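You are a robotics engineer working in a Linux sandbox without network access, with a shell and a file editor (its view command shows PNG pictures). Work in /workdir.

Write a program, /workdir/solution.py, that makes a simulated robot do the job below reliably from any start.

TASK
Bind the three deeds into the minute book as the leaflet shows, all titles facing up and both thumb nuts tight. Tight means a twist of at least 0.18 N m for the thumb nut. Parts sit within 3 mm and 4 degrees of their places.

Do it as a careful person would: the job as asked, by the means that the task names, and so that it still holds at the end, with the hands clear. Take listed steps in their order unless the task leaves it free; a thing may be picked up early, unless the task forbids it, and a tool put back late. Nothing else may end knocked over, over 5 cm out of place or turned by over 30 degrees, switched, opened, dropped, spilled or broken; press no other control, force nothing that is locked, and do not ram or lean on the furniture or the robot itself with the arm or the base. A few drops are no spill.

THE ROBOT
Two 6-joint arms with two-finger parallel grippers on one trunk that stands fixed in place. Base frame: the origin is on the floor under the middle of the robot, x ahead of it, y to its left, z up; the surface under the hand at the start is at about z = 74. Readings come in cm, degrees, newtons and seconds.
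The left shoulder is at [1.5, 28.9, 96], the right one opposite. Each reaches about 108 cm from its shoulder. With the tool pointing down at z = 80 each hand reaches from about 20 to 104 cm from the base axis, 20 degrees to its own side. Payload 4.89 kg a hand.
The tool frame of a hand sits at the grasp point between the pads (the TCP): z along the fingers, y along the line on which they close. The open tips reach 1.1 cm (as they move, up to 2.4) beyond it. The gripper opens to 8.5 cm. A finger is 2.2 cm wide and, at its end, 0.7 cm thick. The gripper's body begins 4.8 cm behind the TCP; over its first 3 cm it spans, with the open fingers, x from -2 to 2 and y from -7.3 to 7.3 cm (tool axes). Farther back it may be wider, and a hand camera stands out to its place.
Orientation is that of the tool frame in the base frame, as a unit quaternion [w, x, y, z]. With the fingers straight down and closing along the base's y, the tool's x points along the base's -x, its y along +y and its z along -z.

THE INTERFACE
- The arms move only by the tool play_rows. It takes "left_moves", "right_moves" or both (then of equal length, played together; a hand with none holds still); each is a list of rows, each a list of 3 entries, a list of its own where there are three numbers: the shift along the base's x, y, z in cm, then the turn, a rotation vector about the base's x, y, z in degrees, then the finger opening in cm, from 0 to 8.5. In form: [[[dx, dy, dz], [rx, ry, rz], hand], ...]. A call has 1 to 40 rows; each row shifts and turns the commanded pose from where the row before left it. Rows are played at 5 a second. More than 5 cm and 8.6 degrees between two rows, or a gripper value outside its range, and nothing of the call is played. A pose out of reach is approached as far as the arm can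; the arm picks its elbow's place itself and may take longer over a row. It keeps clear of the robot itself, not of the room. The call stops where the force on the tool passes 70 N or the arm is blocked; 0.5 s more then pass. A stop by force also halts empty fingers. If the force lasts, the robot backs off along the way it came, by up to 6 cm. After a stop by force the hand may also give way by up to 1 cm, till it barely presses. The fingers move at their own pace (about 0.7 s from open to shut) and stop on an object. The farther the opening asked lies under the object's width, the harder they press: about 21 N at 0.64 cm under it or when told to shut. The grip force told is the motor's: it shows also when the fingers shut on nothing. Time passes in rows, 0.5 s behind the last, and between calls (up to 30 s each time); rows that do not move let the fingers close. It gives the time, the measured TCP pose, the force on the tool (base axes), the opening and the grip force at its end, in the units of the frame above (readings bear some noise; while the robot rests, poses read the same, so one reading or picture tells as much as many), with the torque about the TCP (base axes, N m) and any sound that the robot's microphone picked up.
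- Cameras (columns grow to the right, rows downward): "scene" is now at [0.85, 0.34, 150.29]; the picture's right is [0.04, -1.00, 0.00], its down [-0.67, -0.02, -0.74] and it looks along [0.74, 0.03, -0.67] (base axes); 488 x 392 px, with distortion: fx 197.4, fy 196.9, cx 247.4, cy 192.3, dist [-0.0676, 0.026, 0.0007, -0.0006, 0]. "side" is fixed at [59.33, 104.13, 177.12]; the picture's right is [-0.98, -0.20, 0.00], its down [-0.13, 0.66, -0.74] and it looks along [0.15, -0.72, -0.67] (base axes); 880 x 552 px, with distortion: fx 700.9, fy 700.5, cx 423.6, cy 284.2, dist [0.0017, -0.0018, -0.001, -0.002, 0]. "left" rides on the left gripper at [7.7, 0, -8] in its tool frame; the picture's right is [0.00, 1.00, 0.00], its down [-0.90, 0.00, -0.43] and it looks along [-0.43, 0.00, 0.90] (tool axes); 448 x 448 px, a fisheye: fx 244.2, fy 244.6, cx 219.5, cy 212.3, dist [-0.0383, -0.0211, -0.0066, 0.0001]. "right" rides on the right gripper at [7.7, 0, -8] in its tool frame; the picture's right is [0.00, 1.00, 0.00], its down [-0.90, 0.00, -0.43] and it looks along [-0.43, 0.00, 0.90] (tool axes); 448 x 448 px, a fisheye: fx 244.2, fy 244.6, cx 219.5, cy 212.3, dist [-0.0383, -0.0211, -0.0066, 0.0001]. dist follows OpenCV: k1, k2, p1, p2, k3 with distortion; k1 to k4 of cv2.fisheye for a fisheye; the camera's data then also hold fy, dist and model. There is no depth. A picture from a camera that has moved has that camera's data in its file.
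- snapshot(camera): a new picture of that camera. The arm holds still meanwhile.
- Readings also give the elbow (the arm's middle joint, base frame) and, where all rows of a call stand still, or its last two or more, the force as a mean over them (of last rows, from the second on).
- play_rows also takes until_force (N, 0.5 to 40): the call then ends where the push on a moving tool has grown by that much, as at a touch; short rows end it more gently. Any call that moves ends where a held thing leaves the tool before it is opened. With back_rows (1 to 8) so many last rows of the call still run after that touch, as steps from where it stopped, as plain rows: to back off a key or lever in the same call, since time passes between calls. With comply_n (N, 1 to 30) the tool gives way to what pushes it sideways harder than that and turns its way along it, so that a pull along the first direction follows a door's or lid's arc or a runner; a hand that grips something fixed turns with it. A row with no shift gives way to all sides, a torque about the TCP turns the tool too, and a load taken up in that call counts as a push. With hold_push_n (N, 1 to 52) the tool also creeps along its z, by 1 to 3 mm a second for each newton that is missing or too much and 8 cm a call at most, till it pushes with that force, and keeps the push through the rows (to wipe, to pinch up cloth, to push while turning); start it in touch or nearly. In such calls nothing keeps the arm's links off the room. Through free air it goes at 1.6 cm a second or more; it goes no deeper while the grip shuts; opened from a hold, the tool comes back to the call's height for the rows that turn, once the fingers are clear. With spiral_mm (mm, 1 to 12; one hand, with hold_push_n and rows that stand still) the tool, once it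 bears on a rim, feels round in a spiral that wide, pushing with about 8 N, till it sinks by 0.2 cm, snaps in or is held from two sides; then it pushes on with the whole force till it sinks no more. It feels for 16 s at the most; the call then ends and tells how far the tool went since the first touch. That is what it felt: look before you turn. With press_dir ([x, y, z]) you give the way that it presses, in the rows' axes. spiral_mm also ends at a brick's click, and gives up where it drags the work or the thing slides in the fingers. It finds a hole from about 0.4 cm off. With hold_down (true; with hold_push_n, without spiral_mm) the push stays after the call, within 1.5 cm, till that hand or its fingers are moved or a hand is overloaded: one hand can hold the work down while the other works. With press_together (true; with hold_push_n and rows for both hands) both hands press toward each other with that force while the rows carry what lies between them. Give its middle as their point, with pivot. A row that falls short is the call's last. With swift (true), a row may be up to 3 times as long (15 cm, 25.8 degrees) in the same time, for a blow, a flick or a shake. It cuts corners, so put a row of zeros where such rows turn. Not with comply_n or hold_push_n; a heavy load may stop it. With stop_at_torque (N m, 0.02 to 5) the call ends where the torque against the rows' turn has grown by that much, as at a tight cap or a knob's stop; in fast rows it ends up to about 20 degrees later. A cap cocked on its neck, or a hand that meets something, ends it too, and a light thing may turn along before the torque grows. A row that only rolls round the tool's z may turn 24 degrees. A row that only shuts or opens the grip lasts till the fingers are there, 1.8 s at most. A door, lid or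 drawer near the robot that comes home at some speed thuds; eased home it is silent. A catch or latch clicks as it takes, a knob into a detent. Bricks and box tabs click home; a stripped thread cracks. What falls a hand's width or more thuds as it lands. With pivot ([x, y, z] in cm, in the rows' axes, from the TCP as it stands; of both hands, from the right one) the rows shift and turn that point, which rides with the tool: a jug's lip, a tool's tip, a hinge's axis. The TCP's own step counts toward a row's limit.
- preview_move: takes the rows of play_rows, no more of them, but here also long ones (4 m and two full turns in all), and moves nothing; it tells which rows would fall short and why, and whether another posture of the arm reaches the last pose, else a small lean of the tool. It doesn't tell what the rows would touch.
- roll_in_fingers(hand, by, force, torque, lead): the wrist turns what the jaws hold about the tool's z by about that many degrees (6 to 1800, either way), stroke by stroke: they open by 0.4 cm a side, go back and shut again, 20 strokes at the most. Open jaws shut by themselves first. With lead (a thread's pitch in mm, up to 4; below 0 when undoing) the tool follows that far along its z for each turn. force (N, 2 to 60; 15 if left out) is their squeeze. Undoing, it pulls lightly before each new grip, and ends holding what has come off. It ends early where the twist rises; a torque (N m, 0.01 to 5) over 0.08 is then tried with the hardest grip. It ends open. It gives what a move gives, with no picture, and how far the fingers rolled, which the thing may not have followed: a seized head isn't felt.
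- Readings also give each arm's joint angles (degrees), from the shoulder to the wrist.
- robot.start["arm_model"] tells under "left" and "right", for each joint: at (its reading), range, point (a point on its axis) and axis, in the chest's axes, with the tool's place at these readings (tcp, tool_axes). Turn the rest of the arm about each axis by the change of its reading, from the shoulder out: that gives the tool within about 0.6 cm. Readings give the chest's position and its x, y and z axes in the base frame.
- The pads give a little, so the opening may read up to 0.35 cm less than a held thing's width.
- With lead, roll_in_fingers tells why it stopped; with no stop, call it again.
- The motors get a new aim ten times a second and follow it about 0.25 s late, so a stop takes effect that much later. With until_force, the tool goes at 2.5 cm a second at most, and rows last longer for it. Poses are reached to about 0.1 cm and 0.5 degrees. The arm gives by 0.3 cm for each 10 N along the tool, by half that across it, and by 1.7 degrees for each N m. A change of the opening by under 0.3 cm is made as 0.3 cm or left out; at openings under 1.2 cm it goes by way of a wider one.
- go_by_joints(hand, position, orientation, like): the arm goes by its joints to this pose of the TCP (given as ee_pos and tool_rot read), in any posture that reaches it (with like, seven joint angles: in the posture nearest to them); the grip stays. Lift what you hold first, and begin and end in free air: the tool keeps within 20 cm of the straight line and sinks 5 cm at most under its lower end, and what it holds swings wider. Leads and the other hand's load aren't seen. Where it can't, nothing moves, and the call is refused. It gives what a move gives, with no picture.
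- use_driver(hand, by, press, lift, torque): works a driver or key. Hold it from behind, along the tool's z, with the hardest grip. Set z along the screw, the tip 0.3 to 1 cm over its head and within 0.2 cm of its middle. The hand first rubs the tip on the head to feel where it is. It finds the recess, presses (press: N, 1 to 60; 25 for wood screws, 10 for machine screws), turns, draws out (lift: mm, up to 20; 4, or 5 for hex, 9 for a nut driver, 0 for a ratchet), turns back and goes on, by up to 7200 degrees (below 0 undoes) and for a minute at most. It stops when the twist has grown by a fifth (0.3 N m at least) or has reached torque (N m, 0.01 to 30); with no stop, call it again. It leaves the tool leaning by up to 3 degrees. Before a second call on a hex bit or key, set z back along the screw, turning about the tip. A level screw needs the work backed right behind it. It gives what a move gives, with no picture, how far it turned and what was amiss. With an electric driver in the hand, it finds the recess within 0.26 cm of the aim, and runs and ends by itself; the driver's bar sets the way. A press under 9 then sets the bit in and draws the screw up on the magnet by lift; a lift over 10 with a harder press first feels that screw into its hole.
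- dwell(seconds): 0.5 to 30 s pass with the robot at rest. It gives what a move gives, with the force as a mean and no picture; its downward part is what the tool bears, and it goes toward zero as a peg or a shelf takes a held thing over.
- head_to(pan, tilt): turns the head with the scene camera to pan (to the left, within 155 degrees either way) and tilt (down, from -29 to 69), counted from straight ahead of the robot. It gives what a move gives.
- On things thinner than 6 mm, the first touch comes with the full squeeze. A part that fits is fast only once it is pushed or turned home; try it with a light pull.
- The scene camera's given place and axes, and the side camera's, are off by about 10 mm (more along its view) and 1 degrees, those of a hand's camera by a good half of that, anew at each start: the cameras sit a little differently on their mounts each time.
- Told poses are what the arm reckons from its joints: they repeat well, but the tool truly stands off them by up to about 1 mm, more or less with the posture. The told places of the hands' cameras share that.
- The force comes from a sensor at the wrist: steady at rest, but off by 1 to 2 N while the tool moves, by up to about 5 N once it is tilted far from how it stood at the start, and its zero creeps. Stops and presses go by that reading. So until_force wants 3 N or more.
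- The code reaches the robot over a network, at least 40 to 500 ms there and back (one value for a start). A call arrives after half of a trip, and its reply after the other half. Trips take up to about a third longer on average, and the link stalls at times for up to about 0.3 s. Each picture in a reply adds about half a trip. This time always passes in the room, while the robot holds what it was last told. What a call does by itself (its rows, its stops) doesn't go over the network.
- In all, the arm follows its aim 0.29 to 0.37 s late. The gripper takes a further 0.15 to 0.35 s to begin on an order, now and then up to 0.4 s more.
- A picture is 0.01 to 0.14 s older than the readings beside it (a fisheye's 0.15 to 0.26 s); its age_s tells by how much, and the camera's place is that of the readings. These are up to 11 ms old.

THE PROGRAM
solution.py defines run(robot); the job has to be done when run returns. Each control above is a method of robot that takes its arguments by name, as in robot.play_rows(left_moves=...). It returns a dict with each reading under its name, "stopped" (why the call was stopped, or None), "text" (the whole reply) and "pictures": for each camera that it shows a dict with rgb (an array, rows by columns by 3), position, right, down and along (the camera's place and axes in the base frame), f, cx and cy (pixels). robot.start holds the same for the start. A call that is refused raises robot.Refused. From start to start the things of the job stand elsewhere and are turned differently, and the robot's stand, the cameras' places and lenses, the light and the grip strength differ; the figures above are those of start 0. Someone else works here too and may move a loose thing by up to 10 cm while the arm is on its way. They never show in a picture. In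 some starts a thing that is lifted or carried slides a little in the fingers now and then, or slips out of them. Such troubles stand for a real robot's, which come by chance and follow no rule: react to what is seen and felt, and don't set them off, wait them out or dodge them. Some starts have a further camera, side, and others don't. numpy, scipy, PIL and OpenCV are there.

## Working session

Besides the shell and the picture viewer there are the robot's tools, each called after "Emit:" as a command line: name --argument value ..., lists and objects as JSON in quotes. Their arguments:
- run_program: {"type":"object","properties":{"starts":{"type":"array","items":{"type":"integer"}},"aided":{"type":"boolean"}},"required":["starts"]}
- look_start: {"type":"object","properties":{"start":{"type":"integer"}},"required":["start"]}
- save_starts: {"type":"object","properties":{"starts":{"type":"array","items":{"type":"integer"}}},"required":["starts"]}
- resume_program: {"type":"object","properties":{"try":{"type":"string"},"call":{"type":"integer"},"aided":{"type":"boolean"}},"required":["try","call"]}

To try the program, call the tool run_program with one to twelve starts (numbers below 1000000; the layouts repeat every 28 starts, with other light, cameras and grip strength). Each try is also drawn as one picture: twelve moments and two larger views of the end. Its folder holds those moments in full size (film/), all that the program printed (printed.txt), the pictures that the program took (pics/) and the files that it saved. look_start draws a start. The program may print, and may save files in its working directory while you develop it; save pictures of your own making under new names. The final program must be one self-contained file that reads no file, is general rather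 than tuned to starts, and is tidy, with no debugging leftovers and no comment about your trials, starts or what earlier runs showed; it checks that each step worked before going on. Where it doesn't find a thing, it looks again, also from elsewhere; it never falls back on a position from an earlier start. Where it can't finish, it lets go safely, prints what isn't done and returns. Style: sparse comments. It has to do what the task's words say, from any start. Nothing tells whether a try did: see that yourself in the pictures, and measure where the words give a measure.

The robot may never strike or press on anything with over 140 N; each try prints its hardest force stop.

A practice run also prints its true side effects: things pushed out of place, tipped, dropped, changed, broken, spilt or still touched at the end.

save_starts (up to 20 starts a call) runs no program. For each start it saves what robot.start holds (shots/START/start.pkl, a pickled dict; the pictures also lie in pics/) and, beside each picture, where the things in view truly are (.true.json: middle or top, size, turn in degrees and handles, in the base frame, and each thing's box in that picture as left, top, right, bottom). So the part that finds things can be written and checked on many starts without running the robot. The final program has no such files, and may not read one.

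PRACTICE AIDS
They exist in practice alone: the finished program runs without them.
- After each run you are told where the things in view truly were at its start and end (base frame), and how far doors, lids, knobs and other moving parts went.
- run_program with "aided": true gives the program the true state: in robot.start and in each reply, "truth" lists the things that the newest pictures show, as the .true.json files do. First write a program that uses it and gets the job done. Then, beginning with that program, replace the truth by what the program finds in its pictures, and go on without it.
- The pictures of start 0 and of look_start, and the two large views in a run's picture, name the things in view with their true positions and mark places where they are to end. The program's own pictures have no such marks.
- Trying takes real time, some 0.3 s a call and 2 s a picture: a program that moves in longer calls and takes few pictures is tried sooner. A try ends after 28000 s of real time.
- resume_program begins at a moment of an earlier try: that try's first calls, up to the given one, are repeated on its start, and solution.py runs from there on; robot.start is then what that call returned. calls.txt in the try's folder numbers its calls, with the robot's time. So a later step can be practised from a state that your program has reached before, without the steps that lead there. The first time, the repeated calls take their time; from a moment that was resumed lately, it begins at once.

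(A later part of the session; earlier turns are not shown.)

```bash
cd /workdir && ls src dev runs | head -120 && wc -l src/* && cat dev/build.sh
```

```text
dev:
build.sh
dbg.py
dbg2.py
e1.py
e10.py
e11.py
e12.py
e13.py
e14.py
e15.py
e16.py
e17.py
e18.py
e19.py
e2.py
e20.py
e21.py
e22.py
e3.py
e4.py
e5.py
e6.py
e7.py
e8.py
e9.py
fake.py
ik0.py
kin.py
lay.py
lib.py
lib0.py
lib1.py
lib2.py
lib3.py
lib4.py
lib5.py
lib6.py
mont.py
pre18.py
rect.py
t1.py
t10.py
t11.py
t12.py
t13.py
t14.py
t15.py
t16.py
t17.py
t18.py
t19.py
t2.py
t20.py
t21.py
t22.py
t3.py
t4.py
t5.py
t6.py
t7.py
t8.py
t9.py
vis0.py

runs:
003_start0
004_start2
006_start2
007_start2
008_start2
009_start2
010_start2
011_start2
012_start2
013_start2
014_start2
015_start2
016_start30
017_start30
018_start30
019_start30
020_start30
021_start0
021_start10
021_start27
021_start7
022_start0
022_start10
022_start16
022_start17
022_start19
022_start24
022_start25
022_start27
022_start3
022_start5
022_start7
022_start8
023_start19
023_start2
023_start27
024_start1
025_start0
025_start1
025_start15
025_start16
025_start17
025_start18
025_start19
025_start22
025_start27
025_start5
025_start7
025_start8
026_start0
027_start0
028_start0
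029_start0
030_start0
   70 src/a_base.py
  177 src/b_arm.py
   91 src/c_view.py
   39 src/d_marks.py
  108 src/e_find.py
   55 src/f_grasp.py
  493 src/g_job.py
 1033 total
#!/bin/bash
cd /workdir
if [ "$1" = final ]; then cat src/*.py > solution.py; else
cat src/[a-f]*.py dev/dbg.py src/[g-z]*.py dev/dbg2.py $1 > solution.py; fi
python3 -m py_compile solution.py && wc -l solution.py
```

```bash
cd /workdir && cat src/a_base.py src/b_arm.py src/c_view.py
```

```text
"""Binds the three deeds into the minute book. Lengths in cm, angles in degrees, base frame."""
from collections import namedtuple
from contextlib import suppress
from itertools import product

import cv2
import numpy as np
from scipy.ndimage import gaussian_filter1d, map_coordinates
from scipy.optimize import least_squares
from scipy.spatial.transform import Rotation

TABLE, BOARD, COVER, BAR_TOP, POST_TOP, CARRY = 74.0, 79.4, 81.6, 82.6, 83.4, 87.0
SAG, HOVER, MOST_TWIST = .3, .35, .35
UP = np.array([0, 0, 1.0])
DOWN = np.diag([-1.0, 1, -1])
EYE = np.array([7.7, 0, -8])
EYE_AXES = np.array([[0, -.9026, -.4305], [1, 0, 0], [0, -.4305, .9026]])

# top and holes are heights in the rack; rim leads from the colour's border to the middle of the top edge.
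Plate = namedtuple('Plate', 'name length thick top holes rim hue spread depth')
PLATES = [Plate('yellow deed', 29.7, .6, 96, 76.2, .3, -80, 9, .25),
          Plate('green deed', 29.7, .6, 96, 76.2, .3, -134, 15, .14),
          Plate('blue deed', 29.7, .6, 96, 76.2, .3, 127, 25, .06),
          Plate('red cover', 30.7, .4, 97, 76.7, -.2, 0, 14, .22)]
# low is the fingertips' height over the ground; rolls and shifts are the liberties that a grip may take.
Part = namedtuple('Part', 'name length width height low rolls shifts')
BAR = Part('clamp bar', 16, 2, 1, .22, (0, 5, -5), (0,))
NUT = Part('thumb nut', 2.5, 2.5, 1.6, .35, (0, 5, -5, 10, -10), (0, .7))
Found = namedtuple('Found', 'point yaw score')


class Trouble(Exception):
    pass


def rot(x=0, y=0, z=0):
    return Rotation.from_rotvec([x, y, z], degrees=True).as_matrix()


def turn_of(R):
    return Rotation.from_matrix(R).as_rotvec(degrees=True)


def heading(v):
    return np.degrees(np.arctan2(v[1], v[0]))


def toward(azimuth):
    return rot(z=azimuth)[:, 0]


def at(point, z):
    return np.array([point[0], point[1], z], float)


def leaning(azimuth, tilt, roll=0):
    """Tool axes with the fingers tilted from straight down toward the azimuth."""
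    return rot(z=azimuth) @ rot(y=-tilt) @ rot(z=roll) @ DOWN


def norm(v):
    return np.linalg.norm(v, axis=-1)


def spiral(pitch, radius):
    """Level offsets, about a pitch apart, outward from zero."""
    radii = pitch * np.sqrt(np.arange(np.pi * (radius / pitch) ** 2) / np.pi)
    return [r * toward(360 * r / pitch) for r in radii]


class Arm:
    """An arm with its commanded pose (P, T), its finger opening and its camera."""

    def __init__(self, robot, name):
        self.robot, self.name = robot, name
        self.side = 1 if name == 'right' else -1
        self.base = np.array([6, -42 * self.side, 96])
        self.reply, self.gap, self.crossed = robot.start, 8.5, False
        self.mount, self.cast = np.zeros(6), np.zeros(2)
        self.P, self.T = self.measured()

    def read(self, key):
        return np.array(self.reply[f'{self.name}_{key}'])

    def measured(self):
        return self.read('ee_pos'), Rotation.from_quat(np.roll(self.read('tool_rot'), -1)).as_matrix()

    def solve(self, P, T, flip=1):
        """Joint angles, reach to spare and height of the forearm's end; flip picks the wrist's posture."""
        mirror = np.array([1, self.side, 1])
        x, z = T[:, 0] * mirror, T[:, 2] * mirror
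        wrist = (P - self.base) * mirror - 24.2 * z
        pan = np.arctan2(wrist[1], wrist[0]) - np.arcsin(min(1, 13.4 / norm(wrist[:2])))
        ahead, aside = np.array([np.cos(pan), np.sin(pan), 0]), np.array([-np.sin(pan), np.cos(pan), 0])
        pitch = np.arctan2(flip * z @ ahead, flip * z[2]) - np.pi / 2
        link = np.sin(pitch) * ahead + np.cos(pitch) * UP
        end = wrist - 10 * link
        span = np.hypot(end @ ahead, end[2])
        elbow = np.arccos(np.clip((span ** 2 - 42.5 ** 2 - 39.2 ** 2) / (2 * 42.5 * 39.2), -1, 1))
        lift = np.arctan2(end @ ahead, end[2]) - np.arctan2(39.2 * np.sin(elbow), 42.5 + 39.2 * np.cos(elbow))
        joints = [pan, lift, 0, elbow, (lift + elbow + np.pi / 2 - pitch + 1.3) % (2 * np.pi) - 1.3,
                  flip * np.arccos(np.clip(z @ aside, -1, 1)), np.arctan2(np.cross(x, link) @ z, -link @ x)]
        return np.degrees(joints), 81.7 - span, end[2] + 96

    def spare(self, P, T, flip=1):
        return self.solve(P, T, flip)[1]

    def bearing(self, point):
        return heading(point - self.base)

    def within_reach(self, P, T, back=None, spare=1.5):
        back = toward(self.bearing(P)) if back is None else back
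        for k in np.arange(0, 50, .5):
            if self.spare(P - k * back, T) > spare:
                return P - k * back, T
        raise Trouble(f'a pose is out of the {self.name} arm\'s reach')

    def vantage(self, target, eye, azimuth, back=None):
        """A pose with the camera at eye, or as near as reach allows, and the target clear of the fingers."""
        for k in range(50):
            place = eye - k * toward(self.bearing(eye) if back is None else back)
            ray = target - place
            T = leaning(azimuth, np.clip(heading([-ray[2], ray @ toward(azimuth)]) - 8, 0, 45))
            if self.spare(place - T @ EYE, T) > 1.5:
                break
        return place - T @ EYE, T

    def move(self, *way, gap=None, step=4.0, turn=7.5, **options):
        """Goes straight through the poses; returns whether it got to the last one."""
        self.gap = self.gap if gap is None else gap
        (P, T), (P0, T0), rows = (self.P, self.T), (self.P, self.T), []
        for P1, T1 in way:
            spin = turn_of(T1 @ T0.T)
            n = max(1, int(np.ceil(max(norm(P1 - P0) / step, norm(spin) / turn) - 1e-6)))
            for k in np.arange(1, n + 1) / n:
                by = np.round(P0 + k * (P1 - P0) - P, 2)
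                about = np.round(turn_of(rot(*k * spin) @ T0 @ T.T), 1)
                rows.append([by.tolist(), about.tolist(), self.gap])
                P, T = P + by, rot(*about) @ T
            P0, T0 = P1, T1
        for i in range(0, len(rows), 40):
            self.reply = self.robot.play_rows(**{f'{self.name}_moves': rows[i:i + 40]}, **options)
            if self.reply['stopped'] or 'out of reach' in self.reply['text']:
                self.P, self.T = self.measured()
                return False
        self.P, self.T = P, T
        return True

    def shift(self, by, **options):
        return self.move((self.P + by, self.T), **options)

    def travel(self, *way, **options):
        """A move through free air, which has to arrive."""
        for _ in range(3):
            if self.move(*way, **options):
                P, T = self.measured()
                if norm(P - self.P) < .3 and norm(turn_of(T @ self.T.T)) < .9:
                    return
                self.P, self.T, way = P, T, way[-1:]
            else:
                break
        raise Trouble(f'the {self.name} arm did not get through')

    def sweep(self, P, T, **options):
        """Travels between poses with the fingers downward, twisting the way that the wrist's range allows."""
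        def numbers(P, T):
            axis = np.cross(T[:, 2], UP)
            lean = axis / (norm(axis) + 1e-9) * heading([-T[2, 2], norm(axis)])
            twist, joints = heading(rot(*-lean) @ T[:, 1]) - 90, self.solve(P, T)[0]
            return np.r_[P, lean, twist + 360 * round((self.side * (joints[0] - joints[6]) - twist) / 360)]

        a, b = numbers(self.P, self.T), numbers(P, T)
        n = int(max(norm((b - a)[:3]) / 3.8, norm((b - a)[3:]) / 7.2)) + 1
        way = [self.within_reach(x[:3], rot(*x[3:6]) @ rot(z=x[6]) @ DOWN, spare=.5) for x in np.linspace(a, b, n + 1)[1:-1]]
        self.travel(*way, (P, T), **options)

    def crossing(self):
        """The way by which the wrist flips over, from fingers down to fingers level."""
        way = []
        for roll in range(0, 113, 7):
            T = rot(x=self.side * roll) @ DOWN
            way.append((np.array([50, -28.6 * self.side, 102 + 44 * max(toward(roll)[0], .25)]) + 24.2 * T[:, 2], T))
        return way

    def rise(self, z):
        if self.P[2] < z - .1:
            self.travel(*(self.within_reach(at(self.P, h), self.T, spare=min(.5, self.spare(self.P, self.T) - .2))
                          for h in np.linspace(self.P[2], z, int((z - self.P[2]) / 3.5) + 2)[1:]))

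    def park(self):
        home = np.array([55, -50 * self.side, 112.])
        if norm(self.P - home) < 1:
            return
        self.rise(104)
        if self.crossed:
            self.travel(*self.crossing()[max(0, int((90 - self.read('joint angles')[5]) / 7))::-1])
            self.crossed = False
        self.sweep(home, DOWN)

    def swivel(self, axis, azimuth, step=7, **options):
        """Turns the hand about the upright line through axis until it leans toward the azimuth."""
        angle = azimuth - heading(self.T[:, 2])
        turns = [rot(z=a) for a in np.linspace(0, angle, int(abs(angle) / step) + 2)[1:]]
        return self.move(*((axis + R @ (self.P - axis), R @ self.T) for R in turns), **options)

    def touch(self, P, force=6, step=.5):
        """Moves gently to P; returns how far short of it something stopped the hand."""
        return 0 if self.move((P, self.T), step=step, until_force=force) else norm(self.P - P)

    def give(self):
        return self.measured()[0] - self.P

    def feel_down(self, drops, blocked):
        """Lowers a part over the posts, feeling round for them wherever it is blocked."""
        for drop in drops:
            centre = self.P - drop * UP
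            for offset in spiral(.14, .5):
                if not self.move((centre + offset, self.T), step=.25):
                    return False
                if not blocked():
                    break
            else:
                return False
        return True

    def settle(self, within=.07):
        """Trims the hand, free of load, onto its commanded pose."""
        goal = self.P, self.T
        for _ in range(4):
            P, T = self.measured()
            askew = norm(turn_of(T @ goal[1].T)) > .45
            if norm(P - goal[0]) < within and not askew:
                break
            self.P, self.T = P, T if askew else goal[1]
            self.move(goal)

    def grip(self, gap):
        self.move((self.P, self.T), (self.P, self.T), gap=gap)
        return float(self.read('finger_gap'))

    def calibrate(self, mount, cast):
        self.mount, self.cast = mount, self.cast + cast

    def look(self):
        return View(self.robot.snapshot(camera=self.name)['pictures'][self.name], self.mount, self.cast)


class View:
    """A picture from a hand's fisheye; mount corrects the camera's told place and axes."""

    def __init__(self, picture, mount, cast):
        self.rgb = picture['rgb'].astype(np.float32)
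        level = np.log(cv2.GaussianBlur(self.rgb, (0, 0), .6) + 8)
        self.chroma = level[..., [0, 2]] - level[..., 1:2] - np.float32(cast)
        self.told = np.array(picture['position'])
        self.told_axes = Rotation.from_matrix(np.c_[picture['right'], picture['down'], picture['along']]).as_matrix()
        self.focal = np.array([picture['f'], picture['fy']])
        self.middle = np.array([picture['cx'], picture['cy']])
        self.lens = [*picture['dist'][::-1], 1]
        self.remount(mount)

    def remount(self, mount):
        self.eye, self.axes = self.told + self.told_axes @ mount[:3], self.told_axes @ rot(*mount[3:])

    def pixels(self, points):
        c = (points - self.eye) @ self.axes
        r = norm(c[..., :2]) + 1e-9
        angle = np.minimum(np.arctan2(r, c[..., 2]), 1.25)
        return c[..., :2] * (angle * np.polyval(self.lens, angle ** 2) / r)[..., None] * self.focal + self.middle

    def flat(self, centre, R, half, res, image=None):
        """The patch of a plane round centre: rows run along R's x, columns along its y."""
        a, b = (np.arange(-round(h / res), round(h / res) + 1) * res for h in half)
        uv = self.pixels(centre + a[:, None, None] * R[:, 0] + b[:, None] * R[:, 1]).astype(np.float32)
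        if image is None:
            return cv2.remap(self.rgb, uv[..., 0], uv[..., 1], cv2.INTER_CUBIC).clip(0, 255)
        return cv2.remap(image, uv[..., 0], uv[..., 1], cv2.INTER_LINEAR)


def board_outline(centre, yaw):
    """Points on the back board's edge and their outward normals."""
    points, normals = [], []
    for s in (1, -1):
        for y in np.linspace(-14.6, 14.6, 30):
            points.append([11 * s, y, 0])
            normals.append([s, 0, 0])
        for x in np.linspace(-10.3, 10.3, 22):
            points.append([x, 15.35 * s, 0])
            normals.append([0, s, 0])
    R = rot(z=yaw)
    return at(centre, BOARD) + np.array(points) @ R.T, np.array(normals) @ R.T


def trace_edge(view, points, normals, reach):
    """The steepest fall from cream to brass within reach (pixels) of each outline point."""
    uv = view.pixels(points)
    along = view.pixels(points + .05 * np.cross(normals, UP)) - uv
    along /= norm(along)[:, None] + 1e-9
    out = along[:, ::-1] * [1, -1]
    out *= np.sign(((view.pixels(points + .05 * normals) - uv) * out).sum(1))[:, None]
    steps = np.arange(-reach - 2, reach + 2.01, .25)
    lines = [uv[:, None] + steps[:, None] * out[:, None] + k * along[:, None] for k in (-1.5, -.5, .5, 1.5)]
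    profile = np.mean([map_coordinates(view.rgb[..., 2], line.T[::-1], order=1).T for line in lines], 0)
    fall = -4 * gaussian_filter1d(profile, 2.5, axis=1, order=1)
    i, n = fall[:, 8:-8].argmax(1) + 8, np.arange(len(uv))
    a, b, c = fall[n, i - 1], fall[n, i], fall[n, i + 1]
    offset = steps[i] + .25 * np.clip(.5 * (a - c) / (a - 2 * b + c - 1e-9), -1, 1)
    good = (b > 6) & (i > 8) & (i < len(steps) - 9) & (norm(uv - view.middle) < 205)
    return uv + offset[:, None] * out, out, good


def fit_board(views, board, fixed=False):
    """The board and the camera's mount that fit its outline in all views; the score is the share that fits."""
    def roughly(view, mount):
        view.remount(mount)
        return find_board(view, board.point, 6, board.yaw + np.arange(-5, 6))

    mounts = [np.array([0, 0, depth, 0, 0, 0]) for depth in np.arange(-4, 4.1, .8)]
    x = np.r_[board.point[:2], board.yaw, max(mounts, key=lambda mount: sum(roughly(view, mount).score for view in views)), 0]
    for reach in (6, 5, 3, 2):
        seen = []
        for view in views:
            view.remount(x[3:9])
            guess = roughly(view, x[3:9])[:2] if reach == 6 else (x[:2], x[2])
            seen.append(trace_edge(view, *board_outline(*guess), reach))

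        def misfit(x):
            points, errors = board_outline(x[:2], x[2])[0], []
            for view, (uv, out, good) in zip(views, seen):
                view.remount(x[3:9])
                errors.append((((view.pixels(points) - uv) * out).sum(1) + x[9])[good])
            return np.r_[np.concatenate(errors), .3 * x[3:], 3 * fixed * (x[:3] - [*board.point[:2], board.yaw])]

        fit = least_squares(misfit, x, loss='soft_l1' if reach > 3 else 'cauchy', f_scale=.4)
        x = fit.x
    return Found(at(x, BOARD), x[2], np.sum(np.abs(fit.fun[:-10]) < .6) / (104 * len(views))), x[3:9]
```

```bash
cd /workdir && cat src/d_marks.py src/e_find.py src/f_grasp.py
```

```text
FINE = .02
RADIUS = np.hypot(*np.mgrid[-35:36, -35:36]) * FINE


def mean_over(image, mask):
    return cv2.filter2D(image, -1, mask.astype(np.float32) / mask.sum())


def best_pair(scores, centre, R, swing):
    """The two points 8 cm apart, within swing of R's y, that score best together, and the lower score."""
    rows, cols = scores[0].shape
    best = (-np.inf,)
    for across in range(-round(swing / FINE), round(swing / FINE) + 1, 4):
        apart = round(np.sqrt((8 / FINE) ** 2 - across ** 2))
        a, b = max(0, -across), rows - max(0, across)
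        both = np.minimum(scores[0][a:b, :-apart], scores[1][a + across:b + across, apart:])
        i, j = np.unravel_index(both.argmax(), both.shape)
        if both[i, j] > best[0]:
            best = both[i, j], (i + a, j), (i + a + across, j + apart)
    points = []
    for score, (i, j) in zip(scores, best[1:]):
        i, j = max(i - 11, 0), max(j - 11, 0)
        near = score[i:i + 23, j:j + 23]
        di, dj = np.unravel_index(near.argmax(), near.shape)
        points.append(centre + R @ [i + di - rows // 2, j + dj - cols // 2, 0] * FINE)
    return np.array(points), best[0]


def find_holes(view, centre, R, reach):
    """A part's two holes in the plane through centre, or None."""
    patch = cv2.GaussianBlur(view.flat(centre, R, (reach + .7, reach + 4.7), FINE), (0, 0), 1.5)
    ground = cv2.medianBlur(patch.astype(np.uint8), 75).astype(np.float32)
    odd = np.minimum(norm(np.log((patch + 10) / (ground + 10))) / .5, 1)
    score = mean_over(odd, RADIUS < .35) - mean_over(odd, (RADIUS > .38) & (RADIUS < .6))
    score = score[30:-30, 30:-30]
    points, quality = best_pair([score, score], centre, R, min(reach, 2))
    return points if quality > .25 and abs(norm(points[1] - points[0]) - 8) < .42 else None


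def search(view, image, pattern, size, centre, reach, yaws, res, allowed=None):
    """The level pose near centre at which pattern scores best.

    pattern gets a function that averages the image over a box (x0, x1, y0, y1) in the pose's axes.
    """
    best = Found(centre, 0, -np.inf)
    n, pad = round(reach / res), [round(s / res) + 1 for s in size]
    grid = np.stack([*np.mgrid[-n:n + 1, -n:n + 1] * res, np.zeros((2 * n + 1,) * 2)], -1)
    for yaw in yaws:
        R = rot(z=yaw)
        total = cv2.integral(view.flat(centre, R, [(n + p) * res for p in pad], res, image), sdepth=cv2.CV_64F)

        def box(x0, x1, y0, y1):
            i, k, j, l = (round(v / res) + p for v, p in zip((x0, x1, y0, y1), np.repeat(pad, 2)))
            corner = [total[a:a + 2 * n + 1, b:b + 2 * n + 1] for a in (i, k + 1) for b in (j, l + 1)]
            return (corner[0] - corner[1] - corner[2] + corner[3]) / ((k + 1 - i) * (l + 1 - j))

        points, score = centre + grid @ R.T, pattern(box)
        if allowed:
            score = np.where(allowed(points), score, -np.inf)
        top = np.unravel_index(score.argmax(), score.shape)
        if score[top] > best.score:
            best = Found(points[top], yaw, score[top])
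    return best


def find_cast(view, book):
    """The colour that the grey table round the book has in this camera."""
    patch = view.flat(at(book, TABLE), np.eye(3), (20, 30), .5, view.chroma)
    x, y = np.abs(np.mgrid[-40:41, -60:61]) / 2
    patch = patch[(x > 16) | (y > 20)]
    return np.median(patch[np.argsort(norm(patch - [.04, -.1]))[:len(patch) // 3]], 0)


def find_board(view, centre, reach, yaws):
    """The cream back board inside its brass rim."""
    def pattern(box):
        steps = [box(9.4, 10.4, -14, 14) - box(11.1, 11.7, -14, 14), box(-10.4, -9.4, -14, 14) - box(-11.7, -11.1, -14, 14),
                 box(-10, 10, 13.8, 14.8) - box(-10, 10, 15.5, 16), box(-10, 10, -14.8, -13.8) - box(-10, 10, -16, -15.5)]
        return (np.min(steps, 0) + np.mean(steps, 0)) / 2

    return search(view, np.log(view.rgb[..., 2] + 8), pattern, (12, 16.5), at(centre, BOARD), reach, yaws, .25)


def likeness(view, plate):
    off = (heading(view.chroma.T).T - plate.hue + 180) % 360 - 180
    return np.clip(2 - np.abs(off) / plate.spread, 0, 1) * np.clip(norm(view.chroma) / plate.depth - 1, 0, 1)


def find_plate(view, plate, centre, reach, side):
    """A plate standing near centre with its face to that side, by the near half of its top edge."""
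    def pattern(box):
        def band(x0, x1, y0, y1):
            return box(x0, x1, *sorted((side * y0, side * y1)))

        face = np.minimum(band(1, 7, .1, 1.6), band(7, 14, .1, 1.6))
        beyond = np.maximum(band(0, 7, -.8, -.1), band(7, 14, -.8, -.1))
        return face - beyond + .4 * (band(.1, 2, .1, .6) - band(-2, -.1, .1, .6) - 1)

    like, end = likeness(view, plate), at(centre, plate.top) - [14, 0, 0]
    point, yaw, _ = search(view, like, pattern, (14, 1.6), end, reach, range(-36, 37, 3), .3)
    point, yaw, score = search(view, like, pattern, (14, 1.6), point, 1.5, yaw + np.arange(-3, 3.1, .5), .08)
    return Found(point + rot(z=yaw) @ [plate.length / 2, -side * plate.rim, 0], yaw, score)


def find_nut(view, centre, reach, allowed=None):
    """A brass disc lying on the surface at centre's height."""
    brass = np.clip((-view.chroma[..., 1] - .15) / .35, 0, 1)
    point = centre + 1.05 * UP
    for res, span in ((.2, reach), (.03, .5)):
        n = round(2.4 / res)
        x, y = np.mgrid[-n:n + 1, -n:n + 1] * res
        r, patch = np.hypot(x, y), view.flat(point, np.eye(3), (span + 2.4,) * 2, res, brass)
        if res > .1:
            sector = np.arctan2(y, x) // (np.pi / 3) % 6
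            around = np.sort([mean_over(patch, (r > 1.7) & (r < 2.4) & (sector == k)) for k in range(6)], 0)
            score = mean_over(patch, r < 1.1) - around[3:].mean(0)
        else:
            score = mean_over(patch, r < 1.3) - mean_over(patch, (r > 1.3) & (r < 1.8))
        score = score[n:-n, n:-n]
        m = len(score) // 2
        points = point + np.stack([*np.mgrid[-m:m + 1, -m:m + 1] * res, 0 * score], -1)
        if res > .1:
            score = np.where(allowed(points), score, -1) if allowed else score
            quality = score.max()
        point = points[np.unravel_index(score.argmax(), score.shape)]
    return Found(at(point, centre[2]), 0, quality) if quality > .45 else None


def find_bar(view, centre, reach, allowed=None):
    """A plain grey strip with two dark holes, on the surface at centre's height."""
    image = np.dstack([np.log(view.rgb.mean(2) + 25), norm(view.chroma)])

    def pattern(box):
        holes = []
        for x in (-4, 4):
            around = [box(x - 1.6, x - .8, -.4, .4), box(x + .8, x + 1.6, -.4, .4), box(x - .3, x + .3, .6, .7) + .06, box(x - .3, x + .3, -.7, -.6) + .06]
            holes.append((np.min(around, 0) - box(x - .2, x + .2, -.2, .2))[..., 0])
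        strip = np.array([box(x, x + 2, -.6, .6) for x in (-7.5, -3, -1, 1, 5.5)])
        return np.min(holes, 0) - .2 * np.ptp(strip[..., 0], axis=0) - np.maximum(strip[..., 1].max(0) - .15, 0)

    point, yaw, score = search(view, image, pattern, (7.5, 1), centre + UP, reach, range(0, 180, 3), .2, allowed)
    if score < 0:
        return None
    point, yaw, score = search(view, image, pattern, (7.5, 1), point, .5, yaw + np.arange(-3, 3.1, .5), .05)
    return Found(at(point, centre[2]), yaw, score) if score > .13 else None


def tip(gap):
    """How far the fingertips reach beyond the TCP."""
    return np.interp(gap, [0, 2, 3, 4, 6, 8.5], [2.4, 2.33, 2.27, 2.17, 1.85, 1.1])


def pinch(spot, T, gap):
    """The TCP's place when the pads' lowest edge or corner straddles spot."""
    corners = np.array([[x, y, tip(gap)] for x in (-1.1, 1.1) for y in (-gap / 2, gap / 2)]) @ T.T
    low = corners[:, 2].min()
    offset = np.average(corners, 0, np.exp((low - corners[:, 2]) / .35))
    return spot - at(offset - T[:, 1] * (offset @ T[:, 1]), low)


def gripper_shape(gap):
    """Points on the outside of the gripper and its camera, in the tool frame."""
    behind = np.arange(-tip(gap), 14, .5)
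    wide = np.interp(behind, [-2.3, -1, 1.7, 2.2, 7.5, 10], [*gap / 2 + np.array([.8, 1.3, 1.3, 3]), 6.8, 4.6])
    thick = np.interp(behind, [1.7, 2.2, 7, 8], [1.1, 1.9, 2.2, 5.4])
    body = [np.c_[x * thick, y * wide, -behind] for x in (-1, 0, 1) for y in (-1, 0, 1) if x or y]
    camera = [[x, y, z] for x in (6, 8, 10) for y in (-2, 0, 2) for z in (-7, -10.6)]
    return np.vstack([points[points[:, 2] < -2] if not points[0, 1] else points for points in body] + [camera])


class Block:
    """A box standing on the floor; top is the middle of its upper face."""

    def __init__(self, top, yaw, length, width):
        self.top, self.axes, self.half = top, rot(z=yaw), np.array([length, width]) / 2

    def beside(self, points):
        return (np.abs((points - self.top) @ self.axes[:, :2]) - self.half).max(-1)

    def clearance(self, points):
        return np.maximum(self.beside(points), points[:, 2] - self.top[2]).min()


def grasps(arm, spot, gap, twists, blocks, leans=(0, 15, -15, 30, -30, 42, -42), rolls=(0,), shifts=(0,)):
    """Ways to bring the fingertips down on spot, as (cost, twist, lean, P, T), the best first."""
    shape, ways = gripper_shape(gap), []
    for twist, lean in product(twists, leans):
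        for roll, shift in product(rolls, shifts):
            T = rot(z=twist) @ rot(y=-lean) @ rot(x=roll) @ DOWN
            P = pinch(spot - shift * np.sign(lean) * toward(twist), T, gap)
            joints, spare, _ = arm.solve(P, T)
            if arm.spare(at(P, CARRY + 2.5), T) < .6 or abs(joints[6]) > 150 or not 40 < joints[5] < 140:
                continue
            room = min(block.clearance(P + shape @ T.T) for block in blocks)
            if room > .4:
                cost = 3 * max(0, 1.3 - room) + .01 * abs(lean) + .1 * abs(roll) + shift + .003 * abs(joints[6]) + .1 * max(0, 5 - spare)
                ways.append((cost, twist, lean, P, T))
            if not -2 < room < 1.3:
                break
    return sorted(ways, key=lambda way: way[0])
```

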